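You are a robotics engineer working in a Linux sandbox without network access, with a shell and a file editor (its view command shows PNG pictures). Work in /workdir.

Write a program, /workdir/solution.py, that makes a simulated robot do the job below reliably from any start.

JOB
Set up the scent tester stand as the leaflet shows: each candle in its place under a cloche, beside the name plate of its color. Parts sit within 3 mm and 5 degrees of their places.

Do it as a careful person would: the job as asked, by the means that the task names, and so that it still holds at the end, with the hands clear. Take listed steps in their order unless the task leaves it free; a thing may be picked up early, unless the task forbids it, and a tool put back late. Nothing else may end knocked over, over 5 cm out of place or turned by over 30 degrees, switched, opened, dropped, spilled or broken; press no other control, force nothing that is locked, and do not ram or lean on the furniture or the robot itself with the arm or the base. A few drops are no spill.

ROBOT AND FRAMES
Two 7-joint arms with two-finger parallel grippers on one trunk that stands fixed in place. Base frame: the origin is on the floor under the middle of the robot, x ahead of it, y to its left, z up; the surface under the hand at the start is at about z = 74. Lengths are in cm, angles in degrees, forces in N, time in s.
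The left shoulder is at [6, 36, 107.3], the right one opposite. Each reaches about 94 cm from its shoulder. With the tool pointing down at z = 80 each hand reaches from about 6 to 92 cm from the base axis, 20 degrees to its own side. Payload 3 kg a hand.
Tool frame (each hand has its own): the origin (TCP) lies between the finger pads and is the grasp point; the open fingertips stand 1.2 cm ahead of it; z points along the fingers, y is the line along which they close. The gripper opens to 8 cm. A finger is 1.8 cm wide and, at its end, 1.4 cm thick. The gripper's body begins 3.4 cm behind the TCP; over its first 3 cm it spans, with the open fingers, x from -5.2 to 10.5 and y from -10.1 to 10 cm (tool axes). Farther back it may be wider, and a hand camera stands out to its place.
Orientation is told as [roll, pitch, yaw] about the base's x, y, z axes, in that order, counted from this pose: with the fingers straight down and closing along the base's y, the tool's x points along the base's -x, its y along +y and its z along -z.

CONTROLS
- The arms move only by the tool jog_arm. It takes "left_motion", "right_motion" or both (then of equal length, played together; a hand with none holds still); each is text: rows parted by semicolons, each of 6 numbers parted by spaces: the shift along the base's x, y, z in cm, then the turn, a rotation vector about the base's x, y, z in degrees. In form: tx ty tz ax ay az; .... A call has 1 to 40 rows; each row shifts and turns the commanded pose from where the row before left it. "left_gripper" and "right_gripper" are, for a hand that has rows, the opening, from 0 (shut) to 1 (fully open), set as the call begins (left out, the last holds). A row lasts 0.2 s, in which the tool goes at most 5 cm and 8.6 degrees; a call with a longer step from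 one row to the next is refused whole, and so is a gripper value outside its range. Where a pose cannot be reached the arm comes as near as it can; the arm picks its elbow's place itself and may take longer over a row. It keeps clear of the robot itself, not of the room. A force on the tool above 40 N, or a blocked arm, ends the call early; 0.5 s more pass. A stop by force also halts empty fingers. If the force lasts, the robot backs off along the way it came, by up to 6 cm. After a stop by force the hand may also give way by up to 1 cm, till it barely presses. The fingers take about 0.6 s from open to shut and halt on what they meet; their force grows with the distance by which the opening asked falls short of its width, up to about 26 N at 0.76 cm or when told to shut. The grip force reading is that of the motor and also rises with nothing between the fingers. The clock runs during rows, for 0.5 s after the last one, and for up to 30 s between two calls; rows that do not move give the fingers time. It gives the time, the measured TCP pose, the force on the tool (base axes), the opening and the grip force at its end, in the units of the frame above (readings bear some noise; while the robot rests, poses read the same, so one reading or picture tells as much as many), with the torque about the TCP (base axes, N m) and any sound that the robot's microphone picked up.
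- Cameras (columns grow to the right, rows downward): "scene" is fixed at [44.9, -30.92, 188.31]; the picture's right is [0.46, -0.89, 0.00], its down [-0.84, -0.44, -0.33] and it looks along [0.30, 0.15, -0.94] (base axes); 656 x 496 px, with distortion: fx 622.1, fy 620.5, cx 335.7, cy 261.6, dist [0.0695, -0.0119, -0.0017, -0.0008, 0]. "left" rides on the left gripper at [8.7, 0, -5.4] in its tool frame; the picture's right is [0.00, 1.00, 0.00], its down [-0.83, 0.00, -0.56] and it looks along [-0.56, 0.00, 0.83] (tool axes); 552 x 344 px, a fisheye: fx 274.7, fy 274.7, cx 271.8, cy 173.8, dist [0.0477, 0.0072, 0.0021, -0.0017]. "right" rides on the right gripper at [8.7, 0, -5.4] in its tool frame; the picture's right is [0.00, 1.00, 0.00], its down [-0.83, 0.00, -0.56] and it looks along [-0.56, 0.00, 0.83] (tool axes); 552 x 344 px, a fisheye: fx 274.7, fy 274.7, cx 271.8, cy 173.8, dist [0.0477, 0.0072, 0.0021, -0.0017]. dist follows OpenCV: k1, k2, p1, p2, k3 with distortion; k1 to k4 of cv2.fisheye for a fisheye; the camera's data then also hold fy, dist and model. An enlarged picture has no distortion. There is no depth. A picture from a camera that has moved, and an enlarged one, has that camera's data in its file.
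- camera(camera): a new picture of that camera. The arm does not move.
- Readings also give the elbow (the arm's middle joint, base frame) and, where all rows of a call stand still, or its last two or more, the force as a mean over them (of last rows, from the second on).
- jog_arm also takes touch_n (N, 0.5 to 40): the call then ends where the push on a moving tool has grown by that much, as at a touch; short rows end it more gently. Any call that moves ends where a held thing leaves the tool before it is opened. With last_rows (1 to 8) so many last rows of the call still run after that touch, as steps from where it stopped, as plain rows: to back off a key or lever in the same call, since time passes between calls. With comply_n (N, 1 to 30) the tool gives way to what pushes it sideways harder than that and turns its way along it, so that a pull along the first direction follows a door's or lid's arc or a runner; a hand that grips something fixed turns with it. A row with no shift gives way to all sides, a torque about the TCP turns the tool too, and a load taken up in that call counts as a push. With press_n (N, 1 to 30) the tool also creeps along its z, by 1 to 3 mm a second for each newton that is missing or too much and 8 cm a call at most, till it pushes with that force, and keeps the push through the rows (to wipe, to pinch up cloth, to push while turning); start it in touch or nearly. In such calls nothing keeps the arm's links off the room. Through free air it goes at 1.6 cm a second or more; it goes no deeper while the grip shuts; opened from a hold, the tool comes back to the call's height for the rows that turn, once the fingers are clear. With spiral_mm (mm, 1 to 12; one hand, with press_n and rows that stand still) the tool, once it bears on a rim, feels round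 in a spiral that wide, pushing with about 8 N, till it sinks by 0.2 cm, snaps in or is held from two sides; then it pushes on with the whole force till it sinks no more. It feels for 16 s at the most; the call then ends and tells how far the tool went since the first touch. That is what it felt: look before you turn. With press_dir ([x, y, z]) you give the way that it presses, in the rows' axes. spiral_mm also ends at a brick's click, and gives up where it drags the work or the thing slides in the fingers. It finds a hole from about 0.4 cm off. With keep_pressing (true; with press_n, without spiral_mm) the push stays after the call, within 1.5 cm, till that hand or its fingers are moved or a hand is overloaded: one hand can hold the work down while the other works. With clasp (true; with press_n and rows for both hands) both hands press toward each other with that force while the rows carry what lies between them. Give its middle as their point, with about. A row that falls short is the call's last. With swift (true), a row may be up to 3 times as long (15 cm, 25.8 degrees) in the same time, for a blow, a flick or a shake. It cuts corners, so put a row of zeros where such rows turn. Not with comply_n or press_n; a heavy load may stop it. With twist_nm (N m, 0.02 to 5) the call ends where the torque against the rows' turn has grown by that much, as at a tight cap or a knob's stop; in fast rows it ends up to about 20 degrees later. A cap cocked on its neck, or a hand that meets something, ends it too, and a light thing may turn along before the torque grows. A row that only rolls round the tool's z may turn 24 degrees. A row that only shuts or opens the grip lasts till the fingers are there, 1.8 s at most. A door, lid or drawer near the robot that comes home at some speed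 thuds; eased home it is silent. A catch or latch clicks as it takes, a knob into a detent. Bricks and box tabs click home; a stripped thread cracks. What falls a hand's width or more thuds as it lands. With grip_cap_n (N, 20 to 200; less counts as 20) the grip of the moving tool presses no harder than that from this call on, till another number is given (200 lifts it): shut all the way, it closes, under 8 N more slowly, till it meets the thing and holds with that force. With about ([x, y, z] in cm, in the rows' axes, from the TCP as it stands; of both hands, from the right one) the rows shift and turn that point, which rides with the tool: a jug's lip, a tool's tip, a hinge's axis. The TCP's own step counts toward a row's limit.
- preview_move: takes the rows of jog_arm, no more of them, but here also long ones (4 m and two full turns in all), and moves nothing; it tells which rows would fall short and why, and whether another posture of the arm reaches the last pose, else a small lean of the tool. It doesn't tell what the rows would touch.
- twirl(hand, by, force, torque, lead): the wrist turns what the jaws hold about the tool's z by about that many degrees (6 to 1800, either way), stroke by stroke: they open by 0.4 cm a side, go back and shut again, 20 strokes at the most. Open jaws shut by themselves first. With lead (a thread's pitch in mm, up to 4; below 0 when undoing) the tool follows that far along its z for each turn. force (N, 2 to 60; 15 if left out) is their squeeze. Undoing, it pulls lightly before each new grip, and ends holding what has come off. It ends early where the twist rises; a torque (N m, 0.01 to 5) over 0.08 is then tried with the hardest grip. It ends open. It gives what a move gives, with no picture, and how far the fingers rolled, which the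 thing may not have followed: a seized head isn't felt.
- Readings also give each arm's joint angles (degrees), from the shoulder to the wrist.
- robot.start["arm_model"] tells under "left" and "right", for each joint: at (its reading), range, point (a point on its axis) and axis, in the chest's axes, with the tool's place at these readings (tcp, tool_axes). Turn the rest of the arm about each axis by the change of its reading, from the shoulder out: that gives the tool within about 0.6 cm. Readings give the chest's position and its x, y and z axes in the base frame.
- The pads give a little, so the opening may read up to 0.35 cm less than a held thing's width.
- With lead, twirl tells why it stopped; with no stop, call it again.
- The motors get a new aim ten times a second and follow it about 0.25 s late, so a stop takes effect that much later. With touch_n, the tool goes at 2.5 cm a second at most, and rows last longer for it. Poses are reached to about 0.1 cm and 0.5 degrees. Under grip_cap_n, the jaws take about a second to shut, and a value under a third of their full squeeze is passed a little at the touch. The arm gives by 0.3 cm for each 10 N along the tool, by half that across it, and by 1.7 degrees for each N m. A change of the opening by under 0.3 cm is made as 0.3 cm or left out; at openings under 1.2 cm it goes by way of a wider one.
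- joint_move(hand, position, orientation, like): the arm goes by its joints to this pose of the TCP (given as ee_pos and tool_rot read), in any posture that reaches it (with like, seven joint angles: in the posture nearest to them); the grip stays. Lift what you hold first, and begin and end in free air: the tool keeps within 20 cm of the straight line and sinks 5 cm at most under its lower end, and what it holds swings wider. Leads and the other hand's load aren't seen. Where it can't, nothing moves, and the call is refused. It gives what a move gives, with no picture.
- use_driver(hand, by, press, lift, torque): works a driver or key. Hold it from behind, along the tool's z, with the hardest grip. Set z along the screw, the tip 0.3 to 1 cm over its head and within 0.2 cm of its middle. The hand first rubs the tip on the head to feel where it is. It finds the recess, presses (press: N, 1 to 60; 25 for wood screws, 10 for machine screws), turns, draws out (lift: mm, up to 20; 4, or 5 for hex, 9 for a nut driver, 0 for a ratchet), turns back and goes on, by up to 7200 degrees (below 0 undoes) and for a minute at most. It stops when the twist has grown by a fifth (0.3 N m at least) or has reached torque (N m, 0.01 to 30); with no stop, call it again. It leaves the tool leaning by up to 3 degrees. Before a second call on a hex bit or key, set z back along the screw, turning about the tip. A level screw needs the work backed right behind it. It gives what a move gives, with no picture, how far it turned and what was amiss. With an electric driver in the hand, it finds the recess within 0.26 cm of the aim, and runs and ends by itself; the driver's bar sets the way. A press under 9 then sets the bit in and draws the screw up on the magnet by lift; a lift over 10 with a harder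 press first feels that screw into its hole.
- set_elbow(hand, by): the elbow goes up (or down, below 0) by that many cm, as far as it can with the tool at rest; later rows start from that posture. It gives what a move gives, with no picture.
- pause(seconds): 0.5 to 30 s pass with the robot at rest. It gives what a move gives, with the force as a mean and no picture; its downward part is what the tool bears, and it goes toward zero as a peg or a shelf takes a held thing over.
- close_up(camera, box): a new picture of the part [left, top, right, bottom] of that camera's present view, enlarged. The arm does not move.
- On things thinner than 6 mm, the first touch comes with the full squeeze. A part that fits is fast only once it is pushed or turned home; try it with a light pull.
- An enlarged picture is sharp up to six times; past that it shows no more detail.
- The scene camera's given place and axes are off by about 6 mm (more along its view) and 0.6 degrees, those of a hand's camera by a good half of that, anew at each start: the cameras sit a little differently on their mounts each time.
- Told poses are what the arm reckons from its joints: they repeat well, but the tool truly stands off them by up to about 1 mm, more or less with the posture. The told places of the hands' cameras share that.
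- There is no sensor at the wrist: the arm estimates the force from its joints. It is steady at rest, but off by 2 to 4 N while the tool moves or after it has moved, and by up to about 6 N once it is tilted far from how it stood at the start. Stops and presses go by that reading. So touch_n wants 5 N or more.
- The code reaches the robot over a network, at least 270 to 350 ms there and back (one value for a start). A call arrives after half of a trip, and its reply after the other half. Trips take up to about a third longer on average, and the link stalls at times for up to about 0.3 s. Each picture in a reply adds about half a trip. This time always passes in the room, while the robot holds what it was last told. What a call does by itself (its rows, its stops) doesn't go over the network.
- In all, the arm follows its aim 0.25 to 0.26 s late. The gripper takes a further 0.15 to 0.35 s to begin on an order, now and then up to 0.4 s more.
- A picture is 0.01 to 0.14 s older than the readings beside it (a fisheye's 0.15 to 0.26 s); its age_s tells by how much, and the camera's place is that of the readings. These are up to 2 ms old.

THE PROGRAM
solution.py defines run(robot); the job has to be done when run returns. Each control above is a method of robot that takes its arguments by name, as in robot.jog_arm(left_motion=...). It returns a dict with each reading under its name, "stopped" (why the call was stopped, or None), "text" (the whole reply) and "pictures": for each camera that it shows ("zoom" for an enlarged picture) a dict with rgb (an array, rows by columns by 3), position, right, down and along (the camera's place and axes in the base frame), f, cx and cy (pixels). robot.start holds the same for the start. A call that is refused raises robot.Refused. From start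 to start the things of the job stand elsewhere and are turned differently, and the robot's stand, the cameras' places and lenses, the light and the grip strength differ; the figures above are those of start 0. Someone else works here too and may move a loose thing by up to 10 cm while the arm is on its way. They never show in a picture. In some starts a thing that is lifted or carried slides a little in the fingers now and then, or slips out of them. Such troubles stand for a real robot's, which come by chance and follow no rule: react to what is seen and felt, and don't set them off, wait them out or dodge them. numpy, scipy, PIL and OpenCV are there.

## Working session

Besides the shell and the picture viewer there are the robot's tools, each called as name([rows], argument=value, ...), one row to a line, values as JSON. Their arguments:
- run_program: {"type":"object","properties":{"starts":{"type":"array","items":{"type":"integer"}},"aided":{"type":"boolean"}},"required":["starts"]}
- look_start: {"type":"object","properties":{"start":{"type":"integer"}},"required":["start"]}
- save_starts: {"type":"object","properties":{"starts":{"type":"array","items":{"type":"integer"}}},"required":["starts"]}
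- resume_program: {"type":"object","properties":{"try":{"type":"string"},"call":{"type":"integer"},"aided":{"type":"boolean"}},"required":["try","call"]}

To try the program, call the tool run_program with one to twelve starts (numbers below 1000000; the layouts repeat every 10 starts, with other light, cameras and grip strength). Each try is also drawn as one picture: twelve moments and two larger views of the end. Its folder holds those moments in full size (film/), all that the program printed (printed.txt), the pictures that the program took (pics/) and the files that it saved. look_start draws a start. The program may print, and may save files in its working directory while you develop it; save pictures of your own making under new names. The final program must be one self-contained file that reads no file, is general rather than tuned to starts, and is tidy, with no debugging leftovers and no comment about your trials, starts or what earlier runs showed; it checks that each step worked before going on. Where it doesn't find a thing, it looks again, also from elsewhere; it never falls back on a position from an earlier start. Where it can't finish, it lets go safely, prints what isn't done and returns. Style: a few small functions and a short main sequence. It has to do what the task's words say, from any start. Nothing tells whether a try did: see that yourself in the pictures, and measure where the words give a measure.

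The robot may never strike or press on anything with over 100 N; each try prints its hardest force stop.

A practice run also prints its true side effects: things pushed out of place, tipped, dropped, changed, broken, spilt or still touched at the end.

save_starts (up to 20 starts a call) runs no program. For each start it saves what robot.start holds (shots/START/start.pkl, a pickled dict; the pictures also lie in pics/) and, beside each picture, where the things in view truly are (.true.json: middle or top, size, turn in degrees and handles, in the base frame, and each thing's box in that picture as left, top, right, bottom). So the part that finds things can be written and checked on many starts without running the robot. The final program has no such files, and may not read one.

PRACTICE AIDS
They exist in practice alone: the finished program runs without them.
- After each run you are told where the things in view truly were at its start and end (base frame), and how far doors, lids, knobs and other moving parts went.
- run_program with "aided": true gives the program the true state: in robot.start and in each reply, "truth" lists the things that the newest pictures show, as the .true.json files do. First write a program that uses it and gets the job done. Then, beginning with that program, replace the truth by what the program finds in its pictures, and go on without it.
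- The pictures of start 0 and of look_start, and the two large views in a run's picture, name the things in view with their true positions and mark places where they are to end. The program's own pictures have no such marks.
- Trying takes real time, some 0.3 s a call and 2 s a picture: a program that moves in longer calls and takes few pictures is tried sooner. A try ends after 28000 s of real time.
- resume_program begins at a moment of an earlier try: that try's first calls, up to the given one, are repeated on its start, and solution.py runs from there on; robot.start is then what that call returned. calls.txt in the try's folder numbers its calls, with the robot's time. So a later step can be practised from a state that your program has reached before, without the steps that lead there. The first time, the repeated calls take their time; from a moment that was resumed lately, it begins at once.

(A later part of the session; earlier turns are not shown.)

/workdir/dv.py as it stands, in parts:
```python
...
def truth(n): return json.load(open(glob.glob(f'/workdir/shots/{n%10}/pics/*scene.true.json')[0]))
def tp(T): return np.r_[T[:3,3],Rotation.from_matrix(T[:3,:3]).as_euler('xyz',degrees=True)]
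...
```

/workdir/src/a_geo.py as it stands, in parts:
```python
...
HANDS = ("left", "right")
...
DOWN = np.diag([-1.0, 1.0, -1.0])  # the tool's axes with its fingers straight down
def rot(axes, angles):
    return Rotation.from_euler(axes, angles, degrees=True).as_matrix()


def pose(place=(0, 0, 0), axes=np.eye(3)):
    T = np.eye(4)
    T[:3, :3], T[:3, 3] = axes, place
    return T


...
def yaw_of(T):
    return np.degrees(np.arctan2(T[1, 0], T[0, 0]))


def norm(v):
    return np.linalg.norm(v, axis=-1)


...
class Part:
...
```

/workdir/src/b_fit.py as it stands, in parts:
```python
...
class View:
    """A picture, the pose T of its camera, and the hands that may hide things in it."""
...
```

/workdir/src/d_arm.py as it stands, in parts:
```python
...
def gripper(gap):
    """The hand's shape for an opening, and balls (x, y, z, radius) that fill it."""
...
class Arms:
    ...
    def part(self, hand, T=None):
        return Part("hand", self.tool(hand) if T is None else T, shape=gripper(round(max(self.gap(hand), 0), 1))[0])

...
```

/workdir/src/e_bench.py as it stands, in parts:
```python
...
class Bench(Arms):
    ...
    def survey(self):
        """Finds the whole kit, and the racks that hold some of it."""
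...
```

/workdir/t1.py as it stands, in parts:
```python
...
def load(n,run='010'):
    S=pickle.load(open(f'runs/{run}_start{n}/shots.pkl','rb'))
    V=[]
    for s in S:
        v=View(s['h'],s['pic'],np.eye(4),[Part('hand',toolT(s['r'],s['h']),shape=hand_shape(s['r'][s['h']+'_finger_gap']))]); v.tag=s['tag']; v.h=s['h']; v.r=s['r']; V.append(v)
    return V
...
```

```bash
cd /workdir; cat src/g_job.py; cat dv.py; cat t1.py; cat exp.py
```

```text
# ---------------------------------------------------------------- handling

ENTRY = {"side": 1.0, "tier": 1.4, "header": 3.3, "plate": 0.8, "candle": 0.5, "cloche": 2.5, "cup": 0.6}  # depth of seat
PUSH = {"side": 12, "tier": 12, "header": 12}  # force that ends a descent, if not the gentle one
GENTLE = 8


def error(part, goal):
    """How far any point of a part is from where it belongs."""
    if part.round:
        return norm(apply(part.T, [0 * UP, 3 * UP]) - apply(goal, [0 * UP, 3 * UP])).max()
    return norm(part.points() - part.points(goal)).max()


def holds(bench, hand, width):
    return max(width - 0.5, 0.08) < bench.gap(hand) < width + 0.5


def pick(bench, part, plan):
    """Looks at a part, takes it and lifts it. Gives False, with empty hands, if it is not where it was."""
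    hand, before = plan.hand, part.T
    view = bench.visit(hand, backed(part.T @ plan.start @ plan.grip, 12), gap=plan.gap,
                       grip_cap_n=200 if part.kind in ("side", "tier") else 20)
    if bench.refit(part, [view]) < SEEN:
        part.T = before
        bench.find_again(part)
    if error(part, before) > 1:
        return False
    T = part.T @ plan.start @ plan.grip
    if not (bench.glide(hand, backed(T, 4), pace=1.5) and bench.glide(hand, T, pace=0.4, touch_n=GENTLE)):
        raise Trouble(f"the fingers met something at the {part.name}")
    bench.set_gap(hand, 0)
    if not holds(bench, hand, plan.hold.width):
        raise Trouble(f"the fingers missed the {part.name}")
    grip = inv(part.T @ plan.start) @ bench.tool(hand)
    bench.glide(hand, shifted(T, 3 * UP), shifted(T, 8 * UP), pace=1)
    part.T = bench.tool(hand) @ inv(grip)
    if not holds(bench, hand, plan.hold.width) or bench.measure(part, hand)[part] < SEEN:
        raise Trouble(f"the {part.name} did not come along")
    return True


def carry(bench, part, hand, goal, far=False, **options):
    """Moves a hand so that its part comes to a pose."""
    grip = inv(part.T) @ bench.tool(hand)
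    try:
        return bench.travel(hand, drawn_in(hand, goal @ grip), part) if far else bench.glide(hand, goal @ grip, **options)
    finally:
        part.T = bench.tool(hand) @ inv(grip)


def release(bench, plan):
    bench.set_gap(plan.hand, plan.gap)
    tool = bench.tool(plan.hand)
    bench.glide(plan.hand, backed(tool, 3), backed(tool, 10), pace=1)


def set_down(bench, part, plan, place):
    """Stands the held part on the table."""
    hand, goal = plan.hand, place @ plan.end
    carry(bench, part, hand, shifted(goal, 4 * UP), far=True)
    if not holds(bench, hand, plan.hold.width) or bench.measure(part, hand)[part] < SEEN:
        raise Trouble(f"the {part.name} was lost on the way")
    carry(bench, part, hand, shifted(goal, 1 * UP), pace=1)
    carry(bench, part, hand, shifted(goal, -0.2 * UP), pace=0.1, touch_n=GENTLE)
    release(bench, plan)
    part.T = goal


def insert(bench, part, plan, seat, supports):
    """Brings the held part over its seat, lines it up by both cameras, lowers it and lets go once it is home."""
    hand, entry = plan.hand, ENTRY[part.kind]

    def goal(height=0.0):
        return shifted(seat() @ plan.end, height * UP)

    def measure(spread=HELD):
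        shares = bench.measure(part, hand, supports, spread)
        if shares[part] < SEEN or spread is HELD and not holds(bench, hand, plan.hold.width):
            raise Trouble(f"the {part.name} is lost")

    carry(bench, part, hand, shifted(goal(entry + 2.5), -0.8 * seat()[:3, 1]), far=True)
    tool = goal() @ inv(part.T) @ bench.tool(hand)
    tools = [tool, bench.tool(hand), backed(tool, 10)]
    bench.travel(OTHER[hand], bench.viewpoint(OTHER[hand], Part(part.kind, goal(entry / 2)), tools), gap=8)
    for _ in range(4):
        for _ in range(4):
            measure()
            if error(part, goal(entry + 0.4)) < 0.2:
                break
            carry(bench, part, hand, goal(entry + 0.4), pace=0.5, touch_n=GENTLE)
        carry(bench, part, hand, goal(entry + 0.3), pace=0.2)
        carry(bench, part, hand, goal(plan.hold.drop or -0.15), pace=0.15, touch_n=PUSH.get(part.kind, GENTLE))
        measure()
        if error(part, goal(plan.hold.drop)) < 0.3:
            break
        carry(bench, part, hand, shifted(part.T, (entry + 0.6) * UP), pace=0.5)
    else:
        raise Trouble(f"the {part.name} does not go home")
    release(bench, plan)
    part.T = goal()
    measure(HELD / 2)
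    if error(part, goal()) > 0.3:
        raise Trouble(f"the {part.name} does not sit right")


def put_aside(bench, part, keep_off=(), then=None):
    """Moves a part to a free place on the table; if asked, to one from where it can be taken on to a pose."""
    def step():
        for place in free_places(bench, part, keep_off)[:60:3]:
            plan = plan_move(bench, part, part.T, place)
            if plan and (then is None or plan_move(bench, part, place, then)):
                return pick(bench, part, plan) and (set_down(bench, part, plan, place) or True)
        raise Trouble(f"there is no way to move the {part.name}")
    persist(bench, part, step)


def install(bench, part, seat, supports):
    """Puts a part in its seat, which is a function of the supports as they stand."""
    def step():
        plan = plan_move(bench, part, part.T, seat())
        if plan is None:
            return put_aside(bench, part, then=seat())
        return pick(bench, part, plan) and (insert(bench, part, plan, seat, supports) or True)
    persist(bench, part, step)
    bench.stand.append(part)
    return part


def persist(bench, part, step):
    for _ in range(5):
        if step():
            return
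    raise Trouble(f"the {part.name} could not be moved")


def slide_base(bench, base):
    """Clears the way and draws the base, by its round well, square to the robot and near enough for both arms."""
    def sweep(y):
        near, square = flat(66.8, y, bench.table, yaw_of(base.T)), flat(66.8, y, bench.table, -90)
        return [moved(A, between(A, B) * share) for A, B in ((base.T, near), (near, square))
                for share in np.linspace(0, 1, int(norm(between(A, B)) / 0.8) + 2)[1:]]

    def in_way(poses):
        swept = Solids([Part("base", T) for T in poses])
        return [p for p in bench.around(base)[1:] if swept.distance(p.points()).min() < (1 if p.round else 0.4)]

    poses = min((sweep(base.T[1, 3] + dy) for dy in (0, -1, 1, -2, 2, -3)),
                key=lambda poses: sum(1 if p.round else 99 for p in in_way(poses)))
    for part in in_way(poses):
        put_aside(bench, part, [Part("base", T) for T in [base.T, *poses[::4], poses[-1]]])
    solids = Solids(bench.around(base))
    hooks = [(hand, aimed(WELL + [0, 0, 1.4], yaw)) for hand in HANDS for yaw in range(0, 360, 30)]
    hand, hook = min(hooks, key=lambda h: sum(strain(h[0], T @ h[1], 1, solids) for T in (base.T, poses[len(poses) // 2], poses[-1])))
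    bench.refit(base, [bench.visit(hand, backed(base.T @ hook, 15), gap=0, grip_cap_n=200)])
    if not (bench.glide(hand, backed(base.T @ hook, 3)) and bench.glide(hand, base.T @ hook, pace=0.2, touch_n=GENTLE)):
        raise Trouble("the fingers missed the base's well")
    bench.set_gap(hand, 2)
    bench.follow(hand, [T @ hook for T in sweep(poses[-1][1, 3])])
    base.T = bench.tool(hand) @ inv(hook)
    base.T = flat(*base.T[:2, 3], bench.table, yaw_of(base.T))
    bench.set_gap(hand, 0)
    bench.glide(hand, backed(bench.tool(hand), 4), pace=1)
    if bench.refit(base, [bench.visit(hand, viewing(base.T[:3, 3], 0, 0, 30), gap=8)], 2) < SEEN or error(base, poses[-1]) > 1:
        raise Trouble("the base did not follow")


# ---------------------------------------------------------------- the job


def on(support, place):
    return lambda: support.T @ pose(place)


def across(sides, place):
    """A seat that spans the same place on the left and on the right side."""
    def seat():
        left, right = (apply(side.T, place) for side in sides)
        return flat(*(left + right) / 2, np.degrees(np.arctan2(*(right - left)[1::-1])))
    return seat


def assemble(bench):
    bench.survey()
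    base, header = bench.stand[0], bench.kit("header")[0]
    slide_base(bench, base)
    put_aside(bench, header)  # once the sides stand, the arm can't get at the header's rack
    sides = [install(bench, side, on(base, GROOVE * [x, 1, 1]), [base])
             for x, side in zip((-1, 1), sorted(bench.kit("side"), key=lambda part: -part.T[1, 3]))]
    lower, upper = (install(bench, tier, across(sides, step), [base, *sides]) for tier, step in zip(bench.kit("tier"), STEPS))
    install(bench, header, across(sides, NOTCH), [upper, *sides])
    places = {"green": (lower, 1), "purple": (lower, -1), "pink": (upper, 1), "yellow": (upper, -1)}
    for kind, place in (("plate", SLOT), ("candle", DISH)):
        for colour, (tier, x) in places.items():
            install(bench, bench.kit(kind, colour)[0], on(tier, place * [x, 1, 1]), [base, tier])
    for tier, x in places.values():
        cloche = min(bench.kit("cloche"), key=lambda part: norm(part.T[:3, 3] - base.T[:3, 3]))
        install(bench, cloche, on(tier, (DISH[0] * x, 0, 1.2)), [base, tier])
    install(bench, bench.kit("cup")[0], on(base, WELL), [base, lower])


def run(robot):
    bench = Bench(robot)
    try:
        assemble(bench)
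        print("The stand is set up.")
    except Trouble as trouble:
        print(f"Not finished: {trouble}.")
    for hand in HANDS:
        bench.go_home(hand)
"""dev helpers"""
import pickle, json, glob, time, sys
import numpy as np, cv2
for f in sorted(glob.glob('/workdir/src/*.py')): exec(compile(open(f).read(),f,'exec'),globals())
import vt
np.set_printoptions(precision=3,suppress=True,linewidth=160)
def draw(view,parts,others=(),k=2,gain=1.5,box=None):
    im=np.clip(cv2.resize(view.lens['rgb'][:,:,::-1],None,fx=k,fy=k,interpolation=cv2.INTER_CUBIC)*float(gain),0,255).astype(np.uint8)
    S=Solids([*parts,*others,*view.screens])
    for p in parts:
        pc=outline(p,view.T[:3,3])
        if not len(pc): continue
        pc=pc[~S.hide(view.T[:3,3],pc.mean(1))]
        pc=np.stack([pc[:,0]*.8+pc[:,1]*.2,pc[:,0]*.2+pc[:,1]*.8],1)
        for a,b in np.clip((view.project(pc)+.5)*k-.5,-9999,9999):
            cv2.line(im,tuple((a*16).astype(int)),tuple((b*16).astype(int)),(255,255,0),1,cv2.LINE_AA,4)
    if box: im=im[box[1]*k:box[3]*k,box[0]*k:box[2]*k]
    return im
def truth(n): return json.load(open(glob.glob(f'/workdir/shots/{n%10}/pics/*scene.true.json')[0]))
def tp(T): return np.r_[T[:3,3],Rotation.from_matrix(T[:3,:3]).as_euler('xyz',degrees=True)]
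def ortho(v,T,O,U,V,ur,vr,s=60,gain=1.5,step=1):
    u=np.arange(ur[0],ur[1],1/s); w=np.arange(vr[1],vr[0],-1/s)
    P=apply(T,np.array(O,float)+u[None,:,None]*np.array(U,float)+w[:,None,None]*np.array(V,float))
    m=v.project(P).astype(np.float32)
    im=cv2.remap(v.lens['rgb'][:,:,::-1].copy(),m[...,0],m[...,1],cv2.INTER_CUBIC)
    im=np.clip(im*float(gain),0,255).astype(np.uint8)
    for a in np.arange(np.ceil(ur[0]),ur[1],step):
        x=int(round((a-ur[0])*s)); cv2.putText(im,f'{a:g}',(x-5,12),0,0.4,(0,255,255),1)
        for b in np.arange(np.ceil(vr[0]),vr[1],step):
            y=int(round((vr[1]-b)*s)); cv2.drawMarker(im,(x,y),(255,255,0),cv2.MARKER_CROSS,4,1)
    for b in np.arange(np.ceil(vr[0]),vr[1],step): cv2.putText(im,f'{b:g}',(0,int((vr[1]-b)*s)+4),0,0.4,(0,255,255),1)
    return im
def tpart(n,name,kind,k=0):
    t=[t for t in truth(n)['things'] if name in t['name']][k]
    return Part(kind,flat(*t['centre'][:2],t['foot_top_z'][0]-.08,t['yaw']))
def dimfit(make,p0,sig,cases,reach=.4,iters=4,slop=(.06,.06,.06,.05,.05,.05)):
    """cases: list of (parts[(part,spread)], views, others). shape params fitted jointly; returns params"""
    p=np.array(p0,float)
    for it in range(iters):
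        sh=make(p); d=[]
        for k in range(len(p)):
            q=p.copy(); q[k]+=1e-4; s2=make(q)
            d.append((np.r_[s2.pieces.mean(1),s2.skin[0]]-np.r_[sh.pieces.mean(1),sh.skin[0]])/1e-4)
        d=np.array(d); mids=np.r_[sh.pieces.mean(1),sh.skin[0]]
        cols=len(p)+sum(6*len(c[0])+6*len(c[1]) for c in cases); rows=[]; at=len(p); upd=[]
        for parts,views,others in cases:
            for part,_ in parts: part.shape=sh
            pa={part:at+6*i for i,(part,_) in enumerate(parts)}; at+=6*len(parts)
            upd+=[(part,pa[part],np.array(s)) for part,s in parts]
            for v in views:
                S=Solids([*[a for a,_ in parts],*others,*v.screens])
                for part,spread in parts:
                    m,a,o,s=find_edges(v,part,S,reach)
                    if not len(m): continue
                    J=np.zeros((len(m),cols)); T=part.T
                    idx=norm(apply(inv(T),m)[:,None]-mids).argmin(1)
                    J[:,:len(p)]=(d[:,idx]*(a@T[:3,:3])).sum(-1).T*sig
                    for TT,k,sp in((T,pa[part],np.array(spread)),(v.T,at,-np.array(slop))):
                        J[:,k:k+6]=np.c_[a@TT[:3,:3],np.radians(np.cross(m-TT[:3,3],a))@TT[:3,:3]]*sp
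                    rows.append((J,o,s))
                upd.append((v,at,np.array(slop))); at+=6
        step,sup=best_step(*map(np.concatenate,zip(*rows)),np.zeros(cols),reach,1)
        p+=step[:len(p)]*sig
        for t,k,sp in upd:
            if it==iters-1 or isinstance(t,Part): t.T=t.T@twist(step[k:k+6]*sp)
        print(p,round(sup.mean(),2))
    return p
from dv import *
def hand_shape(gap):
    g=gap/2
    S=[block((-.9,.9),sorted((s*g,s*(g+1.4))),(-.8,1.2)) for s in(-1,1)]+[block((-1.1,1.1),sorted((s*(g+.2),s*(g+2.8))),(-3.4,-.8)) for s in(-1,1)]+[block((-3,3),(-10.2,10.2),(-10,-3.4))]
    return Shape(S,[l for s in S for l in prism(oblong(s[0],s[1],s[2]-s[5],2*s[3],2*s[4]),(0,0,2*s[5]))])
def toolT(r,h): return pose(r[h+'_ee_pos'],rot('xyz',r[h+'_tool_rot'])@DOWN)
def load(n,run='010'):
    S=pickle.load(open(f'runs/{run}_start{n}/shots.pkl','rb'))
    V=[]
    for s in S:
        v=View(s['h'],s['pic'],np.eye(4),[Part('hand',toolT(s['r'],s['h']),shape=hand_shape(s['r'][s['h']+'_finger_gap']))]); v.tag=s['tag']; v.h=s['h']; v.r=s['r']; V.append(v)
    return V
def calib(n,V):
    t=truth(n)['things'][0]
    base=Part('base',flat(*t['centre'][:2],74,t['yaw']))
    C=[v for v in V if v.tag in('c','s')]
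    t0=time.time()
    fr=[([base],np.array([.3,.3,.1,.05,.05,1]))]+[([v for v in V if v.h==h],np.array([.3,.3,.3,.4,.4,.4])) for h in HANDS]
    sc=fit(fr,[base],C,reach=1.5)
    print(n,t['centre'],t['yaw'],tp(base.T),sc[base],time.time()-t0)
    for h in HANDS:
        v=[v for v in V if v.h==h][0]; print('  ',h,tp(inv(v.told)@v.T))
    return base
if __name__=='__main__':
  for n in (14,18,12):
    V=load(n); base=calib(n,V)
    for v in V:
        if v.tag=='c':
            b=Part('base',base.T.copy()); sc=fit([([b],np.array([.2,.2,.2,.05,.05,.5]))],[b],[v],reach=.5); print('     ',v.h,tp(inv(base.T)@b.T),round(sc[b],2))
  C=[v for v in V if v.tag=='c']
  vt.sheet([draw(v,[base]+v.screens) for v in (C[0],C[2],C[5],C[7])],2,'tmp/a.png')

import pickle
def viewpose(target, yaw, pitch, d):
    T=aimed((0,0,0),yaw,pitch); return shifted(T, target - T[:3,:3]@(d*GAZE+CAMERA))
def run(robot):
    A=Arms(robot); shots=[]
    def snap(h,tag,at=None):
        v=A.look(h,at); shots.append(dict(h=h,pic=v.lens,tag=tag,r={k:x for k,x in A.readings.items() if k not in('pictures','text','truth','arm_model')})); return v
    def go(h,T,**k):
        ok=A.glide(h,T,pace=4.5,**k); e=joints(h,T)[0]
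        print(h[0],ok,reaches(h,T),np.round(between(T,A.tool(h)),2),'elbow',np.round(e-A.readings[h+'_elbow'],1),A.readings[h+'_joint angles'][4:],A.readings['stopped'] or '')
    V=[]
    for yl,yr in ((44,-14),(24,-33),(4,-52),(-15,-71)):
        for h,y in (('right',yr),('left',yl)) if yl<44 else (('left',yl),('right',yr)):
            go(h,aimed((58,y,106))); V.append(snap(h,'s'))
    T,s=next(search(Part('base'),V,74)); b=T[:3,3]
    go('left',aimed((48,42,106)))
    for h,sg in (('right',1),('left',-1)):
        for yaw,pitch,d in ((-25,-15,30),(80,-10,31),(30,18,33),(25,-25,31)):
            go(h,drawn_in(h,viewpose(b,yaw*sg,pitch,d))); snap(h,'c')
        go(h,aimed((48,-15-sg*50,106)))
    if abs(b[0]-70.2)<.5 and abs(b[1]+17.6)<.5:
        c=np.array([66,8,104.])
        go('left',aimed((66,8,100)),gap=4)
        go('right',viewpose(c,90,55,28))
        for yaw in (0,-90,90,45):
            go('left',aimed((66,8,100),yaw))
            snap('right','hand'); snap('right','handz',np.array([[66,8,98],[66,8,106],[61,8,100],[71,8,100]]))
    pickle.dump(shots,open('shots.pkl','wb'))
```

```bash
cd /workdir
time python -c "
from dv import *
print(json.dumps(truth(8))[:2500])
S=pickle.load(open('runs/012_start28/shots.pkl','rb')); print([(s['h'],s['tag']) for s in S])
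st=pickle.load(open('shots/8/start.pkl','rb')); print(st.keys())
"
```

```text
{"time_s": 0.0, "things": [{"name": "walnut stand base", "centre": [70.2, -17.6, 74.8], "size": [28.0, 22.4, 1.6], "yaw": 174.0, "tilt": 0, "foot_top_z": [74.0, 75.6], "box": [250, 220, 384, 317]}, {"name": "stepped side", "centre": [75.4, -54.3, 83.5], "size": [0.9, 16.0, 18.0], "yaw": -90.0, "tilt": 0, "foot_top_z": [74.5, 92.5], "box": [379, 312, 462, 392]}, {"name": "stepped side", "centre": [75.4, -60.7, 83.5], "size": [0.9, 16.0, 18.0], "yaw": -90.0, "tilt": 0, "foot_top_z": [74.5, 92.5], "box": [396, 338, 485, 420]}, {"name": "tester tier", "centre": [74.7, 16.3, 74.6], "size": [27.0, 5.8, 1.2], "yaw": 1.0, "tilt": 0, "foot_top_z": [74.0, 75.2], "box": [232, 162, 323, 205]}, {"name": "tester tier", "centre": [83.4, 29.9, 74.6], "size": [27.0, 5.8, 1.2], "yaw": -171.0, "tilt": 0, "foot_top_z": [74.0, 75.2], "box": [245, 129, 327, 172]}, {"name": "header board", "centre": [90.9, -19.0, 76.9], "size": [27.0, 0.6, 4.6], "yaw": -90.0, "tilt": 0, "foot_top_z": [74.6, 79.2], "box": [361, 197, 419, 274]}, {"name": "purple tester candle", "centre": [73.0, 8.3, 75.2], "size": [3.8, 3.8, 2.4], "yaw": -179.0, "tilt": 0, "foot_top_z": [74.0, 76.4], "box": [277, 192, 291, 207]}, {"name": "glass cloche", "centre": [62.3, -39.9, 77.2], "size": [4.9, 4.9, 6.5], "yaw": 6.0, "tilt": 0, "foot_top_z": [74.0, 80.5], "box": [316, 330, 337, 358]}, {"name": "purple name plate", "centre": [79.3, 0.5, 76.6], "size": [4.4, 0.3, 4.0], "yaw": -90.0, "tilt": 0, "foot_top_z": [74.6, 78.6], "box": [312, 195, 320, 213]}, {"name": "green tester candle", "centre": [65.5, 3.2, 75.2], "size": [3.8, 3.8, 2.4], "yaw": -115.0, "tilt": 0, "foot_top_z": [74.0, 76.4], "box": [259, 211, 274, 226]}, {"name": "glass cloche", "centre":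 [61.4, -55.8, 77.2], "size": [4.9, 4.9, 6.5], "yaw": 116.0, "tilt": 0, "foot_top_z": [74.0, 80.5], "box": [346, 393, 371, 424]}, {"name": "green name plate", "centre": [84.5, 0.5, 76.6], "size": [4.4, 0.3, 4.0], "yaw": -90.0, "tilt": 0, "foot_top_z": [74.6, 78.6], "box": [328, 189, 337, 207]}, {"name": "yellow tester candle", "centre": [72.3, -0.2, 75.2], "size": [3.8, 3.8, 2.4], "yaw": -95.0, "tilt": 0, "foot_top_z": [74.0, 76.4], "box": [287, 211, 302, 226]}, {"name": "glass cloche", "centre": [81.5, -37.2, 77.2], "size": [4.9, 4.9, 6.5], "yaw": -87.0, "tilt": 0, "foot_top_z": [74.0, 80.5], "box": [383, 288, 405, 314]}, {"name": "yellow name plate", "centre": [79.3, 7.1, 76.6], "size": [4.4, 0.3, 4.0], "yaw": -90.0, "tilt": 0, "foot_top_z": [74.6, 78.6], "box": [
[('left', 's'), ('right', 's'), ('right', 's'), ('left', 's'), ('right', 's'), ('left', 's'), ('right', 's'), ('left', 's'), ('right', 'c'), ('right', 'c'), ('right', 'c'), ('right', 'c'), ('left', 'c'), ('left', 'c'), ('left', 'c'), ('left', 'c'), ('right', 'hand'), ('right', 'handz'), ('right', 'hand'), ('right', 'handz'), ('right', 'hand'), ('right', 'handz'), ('right', 'hand'), ('right', 'handz')]
dict_keys(['stopped', 'text', 't', 'left_ee_pos', 'left_tool_rot', 'left_contact_force', 'left_wrist_torque', 'left_finger_gap', 'left_gripper_force', 'left_joint angles', 'left_elbow', 'right_ee_pos', 'right_tool_rot', 'right_contact_force', 'right_wrist_torque', 'right_finger_gap', 'right_gripper_force', 'right_joint angles', 'right_elbow', 'chest position', 'chest axes', 'pictures', 'arm_model'])
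real	0m0.616s
user	0m0.560s
sys	0m0.096s
```

```bash
cd /workdir; cat > t7.py <<'EOF'
from dv import *
from t1 import load
import sys
n=int(sys.argv[1]); run=sys.argv[2]
S=pickle.load(open(f'runs/{run}_start{n}/shots.pkl','rb'))
def toolT(r,h): return pose(r[h+'_ee_pos'],rot('xyz',r[h+'_tool_rot'])@DOWN)
def mk(s): return View(s['h'],s['pic'],np.eye(4),[Part('hand',toolT(s['r'],h),shape=gripper(8.0)[0]) for h in HANDS])
class R: start=pickle.load(open(f'shots/{n%10}/start.pkl','rb'))
class B(Bench):
    def overview(s,near=None): return [mk(x) for x in S if x['tag']=='s']
    def circle(s,h,t): print('circle',h); return [mk(x) for x in S if x['tag']=='c' and x['h']==h]
    def refit(s,part,views,reach=1.2):
        r=Bench.refit(s,part,views,reach); print('    ',part.name,tp(part.T),round(r,2)); return r
    def add(s,part,views):
        t=time.time(); Bench.add(s,part,views); print(part.name,tp(part.T),round(time.time()-t,1)); return part
b=B(R); b.survey()
print(b.table,[tp(m) for m in b.mount.values()])
tr=truth(n)['things']
for p in b.parts:
    t=min(tr,key=lambda t:norm(np.array(t['centre'][:2])-p.T[:2,3])); print(p.name,t['name'],np.round(p.T[:2,3]-t['centre'][:2],2),round(yaw_of(p.T)-t['yaw'],1))
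EOF
time python t7.py 28 012
```

```text
     base [ 70.017 -17.87   73.989  -0.158   0.108  -6.499] 0.59
     base [ 70.011 -17.876  73.988   0.23   -0.082 173.513] 0.74
     base [ 67.943 -17.649  73.998  -0.204  -0.113  -6.473] 0.36
     base [ 67.953 -17.661  73.996   0.181   0.101 173.446] 0.37
base [ 70.011 -17.876  73.988   0.23   -0.082 173.513] 3.0
circle right
circle left
     tier [74.723 16.387 73.888  0.07  -0.154  0.78 ] 0.78
     tier [83.475 30.046 73.875  0.028 -0.103  8.48 ] 0.8
tier [74.723 16.387 73.888  0.07  -0.154  0.78 ] 3.5
     tier [83.475 30.046 73.875  0.028 -0.103  8.48 ] 0.8
     tier [81.393 29.733 73.862  0.032 -0.014  8.566] 0.52
tier [83.475 30.046 73.875  0.028 -0.103  8.48 ] 3.5
     green candle [ 65.554   3.289  73.841   0.052   0.113 -90.247] 0.53
     green candle [ 84.565   0.766  73.834  -0.007   0.002 -90.404] 0.3
green candle [ 65.554   3.289  73.841   0.052   0.113 -90.247] 3.3
     purple candle [ 73.081   8.439  73.798  -0.074  -0.019 -90.274] 0.54
     purple candle [ 79.627   1.012  73.848   0.006   0.023 -90.305] 0.3
purple candle [ 73.081   8.439  73.798  -0.074  -0.019 -90.274] 3.4
     pink candle [ 59.046   1.201  73.877  -0.036  -0.002 -89.907] 0.56
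     pink candle [ 84.262   7.489  73.85    0.043  -0.008 -90.114] 0.34
pink candle [ 59.046   1.201  73.877  -0.036  -0.002 -89.907] 3.3
     yellow candle [ 72.481  -0.098  73.797   0.03    0.067 -91.093] 0.62
     yellow candle [ 79.623   7.345  73.83   -0.001   0.019 -89.986] 0.31
yellow candle [ 72.481  -0.098  73.797   0.03    0.067 -91.093] 3.4
     header [ 90.7   -18.979  74.424  -6.138  -0.02  -90.21 ] 0.62
     header [ 90.638 -22.541  74.465  -5.668  -0.247 -90.476] 0.48
header [ 90.7   -18.979  74.424  -6.138  -0.02  -90.21 ] 5.8
     side [ 54.778 -77.171  74.358  -1.034   6.756 179.613] 0.42
     side [ 54.538 -67.652  74.33   -1.405   5.272 178.067] 0.45
     side [ 54.801 -72.546  74.353  -1.169   6.918 179.67 ] 0.52
     side [ 54.594 -64.156  74.339  -0.525   5.567 178.194] 0.48
     side [ 54.676 -52.002  74.345  -1.93   -6.234   1.435] 0.5
     side [ 54.34  -80.48   74.329  -0.229  -4.372   0.31 ] 0.2
side [ 54.801 -72.546  74.353  -1.169   6.918 179.67 ] 11.9
     side [ 54.676 -52.002  74.345  -1.93   -6.234   1.435] 0.5
     side [ 54.598 -62.981  74.333  -0.333   5.572 178.199] 0.5
     side [ 54.613 -55.683  74.34   -0.938   5.589 178.34 ] 0.48
     side [ 75.39  -60.742  74.356   0.009   0.232 -89.941] 0.52
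     side [ 54.853 -48.851  74.33   -1.628   7.299 179.641] 0.58
     side [ 54.516 -59.852  74.335  -0.107  -5.584   1.639] 0.49
side [ 54.853 -48.851  74.33   -1.628   7.299 179.641] 12.3
     green plate [ 84.391   0.318  74.422  -0.319  -0.232 -90.288] 0.48
     green plate [ 87.4     2.461  74.47    0.37    0.028 -88.72 ] 0.19
green plate [ 84.391   0.318  74.422  -0.319  -0.232 -90.288] 5.8
     purple plate [ 79.736   0.798  74.404   2.928   0.796 -89.966] 0.54
     purple plate [ 82.749   2.498  74.452  -0.55   -0.014 -88.864] 0.28
purple plate [ 79.736   0.798  74.404   2.928   0.796 -89.966] 5.6
     pink plate [ 85.066   7.534  74.42    3.85    1.764 -89.608] 0.52
     pink plate [ 87.755  10.111  74.439   0.167  -0.14  -89.887] 0.22
pink plate [ 85.066   7.534  74.42    3.85    1.764 -89.608] 5.6
     yellow plate [ 79.643   7.363  74.415   1.455   0.263 -90.245] 0.49
     yellow plate [ 82.143   8.702  74.463  -1.068   1.724 -85.048] 0.29
yellow plate [ 79.643   7.363  74.415   1.455   0.263 -90.245] 5.7
     cup [ 72.329 -69.13   73.868  -0.001   0.003 -90.146] 0.47
     cup [ 56.979 -55.578  73.83    0.01   -0.    -89.945] 0.13
cup [ 72.329 -69.13   73.868  -0.001   0.003 -90.146] 6.9
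     cloche [ 71.383 -43.377  73.842  -0.003  -0.056 -90.918] 0.5
     cloche [ 62.35  -39.961  73.828   0.03    0.053 -91.194] 0.5
cloche [ 71.383 -43.377  73.842  -0.003  -0.056 -90.918] 7.6
     cloche [ 62.35  -39.961  73.828   0.03    0.053 -91.194] 0.5
     cloche [ 81.66  -37.344  73.83   -0.048   0.029 -89.469] 0.49
cloche [ 62.35  -39.961  73.828   0.03    0.053 -91.194] 7.5
     cloche [ 81.66  -37.344  73.83   -0.048   0.029 -89.469] 0.49
     cloche [ 61.484 -55.862  73.813  -0.004   0.002 -90.204] 0.45
cloche [ 81.66  -37.344  73.83   -0.048   0.029 -89.469] 7.8
     cloche [ 61.484 -55.862  73.813  -0.004   0.002 -90.204] 0.45
     cloche [ 57.588 -41.08   73.84   -0.004   0.011 -89.786] 0.16
cloche [ 61.484 -55.862  73.813  -0.004   0.002 -90.204] 7.7
73.83348201632046 [array([-0.059,  0.075, -0.11 ,  0.107,  0.669,  0.016]), array([ 0.064,  0.2  ,  0.55 , -0.291,  0.298, -0.218])]
base walnut stand base [0.12 0.05] -0.2
tier tester tier [0.02 0.09] -0.2
tier tester tier [0.08 0.15] 179.5
green candle green tester candle [0.05 0.09] 24.8
purple candle purple tester candle [0.08 0.14] 88.7
pink candle pink tester candle [0.05 0.2 ] 14.1
yellow candle yellow tester candle [0.18 0.1 ] 3.9
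header header board [-0.2   0.02] -0.2
header rack header board [-0.2   0.02] -0.2
side glass cloche [ -6.6  -16.75] 63.7
side glass cloche [-6.55  6.95] 63.6
side rack glass cloche [-6.57 -4.9 ] 63.7
green plate green name plate [-0.11 -0.18] -0.3
purple plate purple name plate [0.44 0.3 ] 0.0
pink plate yellow name plate [5.77 0.43] 0.4
yellow plate yellow name plate [0.34 0.26] -0.2
plate rack green name plate [-2.29  3.5 ] -0.0
cup stepped side [-3.07 -8.43] -0.1
cloche glass cloche [ 9.08 -3.48] -96.9
cloche glass cloche [ 0.05 -0.06] -97.2
cloche glass cloche [ 0.16 -0.14] -2.5
cloche glass cloche [ 0.08 -0.06] -206.2
real	1m54.276s
user	1m54.705s
sys	0m6.862s
```

```bash
cd /workdir; df -h . | tail -1; ls runs/012_start28 runs/012_start28/pics | head -30; head -5 runs/012_start28/calls.txt | cut -c1-300; cat runs/012_start28/pics/$(ls runs/012_start28/pics | grep json | sed -n 5p) | cut -c1-700; for n in 0 1 2 3 4 5 6 7 8 9; do python - <<EOF
import json,glob
t=json.load(open(glob.glob('/workdir/shots/$n/pics/*scene.true.json')[0]))['things']
print($n,[(x['name'].split()[-1][:4],*x['centre'][:2],x['yaw']) if x['name'][-4:] in('base','tier') else (x['name'].split()[-1][:4],*x['centre'][:2]) for x in t if x['name'][-4:] in('base','tier','oche','ndle')])
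EOF
done
```

```text
/dev/vda        252G  1.7G   80G   3% /
runs/012_start28:
calls.txt
film
film.png
pics
printed.txt
shots.pkl
solution.py

runs/012_start28/pics:
000_left.json
000_left.png
000_right.json
000_right.png
000_scene.json
000_scene.png
002_left.json
002_left.png
005_right.json
005_right.png
007_right.json
007_right.png
010_left.json
010_left.png
012_right.json
012_right.png
015_left.json
015_left.png
017_right.json
017_right.png
1 2.7 s jog_arm
2 3.0 s camera
3 5.6 s jog_arm
4 6.1 s camera
5 8.5 s jog_arm
{"position": [49.39, -13.96, 111.23], "right": [0.0004, 1.0, 0.0002], "down": [0.8268, -0.0004, 0.5625], "along": [0.5625, -0.0001, -0.8268], "f": 274.7, "cx": 271.8, "cy": 173.8, "fy": 274.7, "dist": [0.0477, 0.0072, 0.0021, -0.0017], "model": "fisheye", "age_s": 0.227}
0 [('base', 71.8, -13.9, -93.0), ('tier', 78.2, 20.3, -4.0), ('tier', 82.9, 33.9, 175.0), ('cand', 75.0, 8.9), ('cloc', 62.0, -33.4), ('cand', 61.3, 12.1), ('cloc', 58.4, -42.0), ('cand', 66.7, 4.9), ('cloc', 80.8, -37.5), ('cand', 60.7, 4.4)]
1 [('base', 75.7, -10.0, -89.0), ('tier', 72.4, 25.2, 2.0), ('tier', 81.9, 43.3, 32.0), ('cand', 74.9, 17.1), ('cloc', 59.2, -27.6), ('cand', 69.0, 17.4), ('cloc', 62.8, -35.5), ('cand', 71.1, 8.6), ('cloc', 85.9, -30.6), ('cand', 60.1, 7.6)]
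2 [('base', 75.5, -9.4, -85.0), ('tier', 76.5, 25.4, 3.0), ('tier', 75.3, 40.9, 29.0), ('cand', 73.4, 15.4), ('cloc', 59.0, -25.2), ('cand', 62.7, 14.9), ('cloc', 61.7, -37.4), ('cand', 72.1, 9.4), ('cloc', 86.5, -28.9), ('cand', 56.5, 7.8)]
3 [('base', 72.8, -15.5, -90.0), ('tier', 77.4, 21.6, 1.0), ('tier', 78.0, 37.5, 9.0), ('cand', 74.3, 11.8), ('cloc', 66.1, -34.3), ('cand', 60.8, 9.0), ('cloc', 61.5, -45.0), ('cand', 71.2, 2.6), ('cloc', 83.1, -35.6), ('cand', 60.4, 2.3)]
4 [('base', 74.7, -14.0, -90.0), ('tier', 76.3, 22.3, 4.0), ('tier', 70.9, 32.8, -3.0), ('cand', 71.9, 13.1), ('cloc', 64.1, -35.6), ('cand', 62.5, 12.3), ('cloc', 62.6, -43.3), ('cand', 69.4, 4.6), ('cloc', 74.3, -33.3), ('cand', 60.9, 4.6)]
5 [('base', 74.7, -9.0, -90.0), ('tier', 76.9, 25.6, 4.0), ('tier', 73.1, 40.1, -171.0), ('cand', 72.3, 16.6), ('cloc', 64.0, -28.8), ('cand', 61.5, 17.3), ('cloc', 61.0, -41.0), ('cand', 70.9, 8.6), ('cloc', 73.1, -28.0), ('cand', 62.9, 10.2)]
6 [('base', 74.7, -9.0, -90.0), ('tier', 81.1, 28.5, -2.0), ('tier', 82.2, 44.6, 153.0), ('cand', 70.7, 17.4), ('cloc', 59.1, -23.8), ('cand', 61.3, 19.2), ('cloc', 67.0, -35.4), ('cand', 65.4, 9.0), ('cloc', 78.2, -27.5), ('cand', 59.4, 1.1)]
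7 [('base', 74.7, -19.0, -90.0), ('tier', 74.4, 15.2, 0.0), ('tier', 74.6, 32.4, -146.0), ('cand', 64.8, 8.3), ('cloc', 60.0, -38.5), ('cand', 59.3, 6.4), ('cloc', 59.9, -48.6), ('cand', 74.5, 3.7), ('cloc', 81.7, -38.1), ('cand', 62.2, -0.6)]
8 [('base', 70.2, -17.6, 174.0), ('tier', 74.7, 16.3, 1.0), ('tier', 83.4, 29.9, -171.0), ('cand', 73.0, 8.3), ('cloc', 62.3, -39.9), ('cand', 65.5, 3.2), ('cloc', 61.4, -55.8), ('cand', 72.3, -0.2), ('cloc', 81.5, -37.2), ('cand', 59.0, 1.0)]
9 [('base', 75.6, -14.5, -88.0), ('tier', 74.4, 20.2, 0.0), ('tier', 73.4, 32.5, -175.0), ('cand', 66.8, 12.5), ('cloc', 59.5, -30.0), ('cand', 60.5, 13.0), ('cloc', 61.6, -38.9), ('cand', 65.0, 6.2), ('cloc', 75.1, -34.7), ('cand', 71.3, 6.0)]
```

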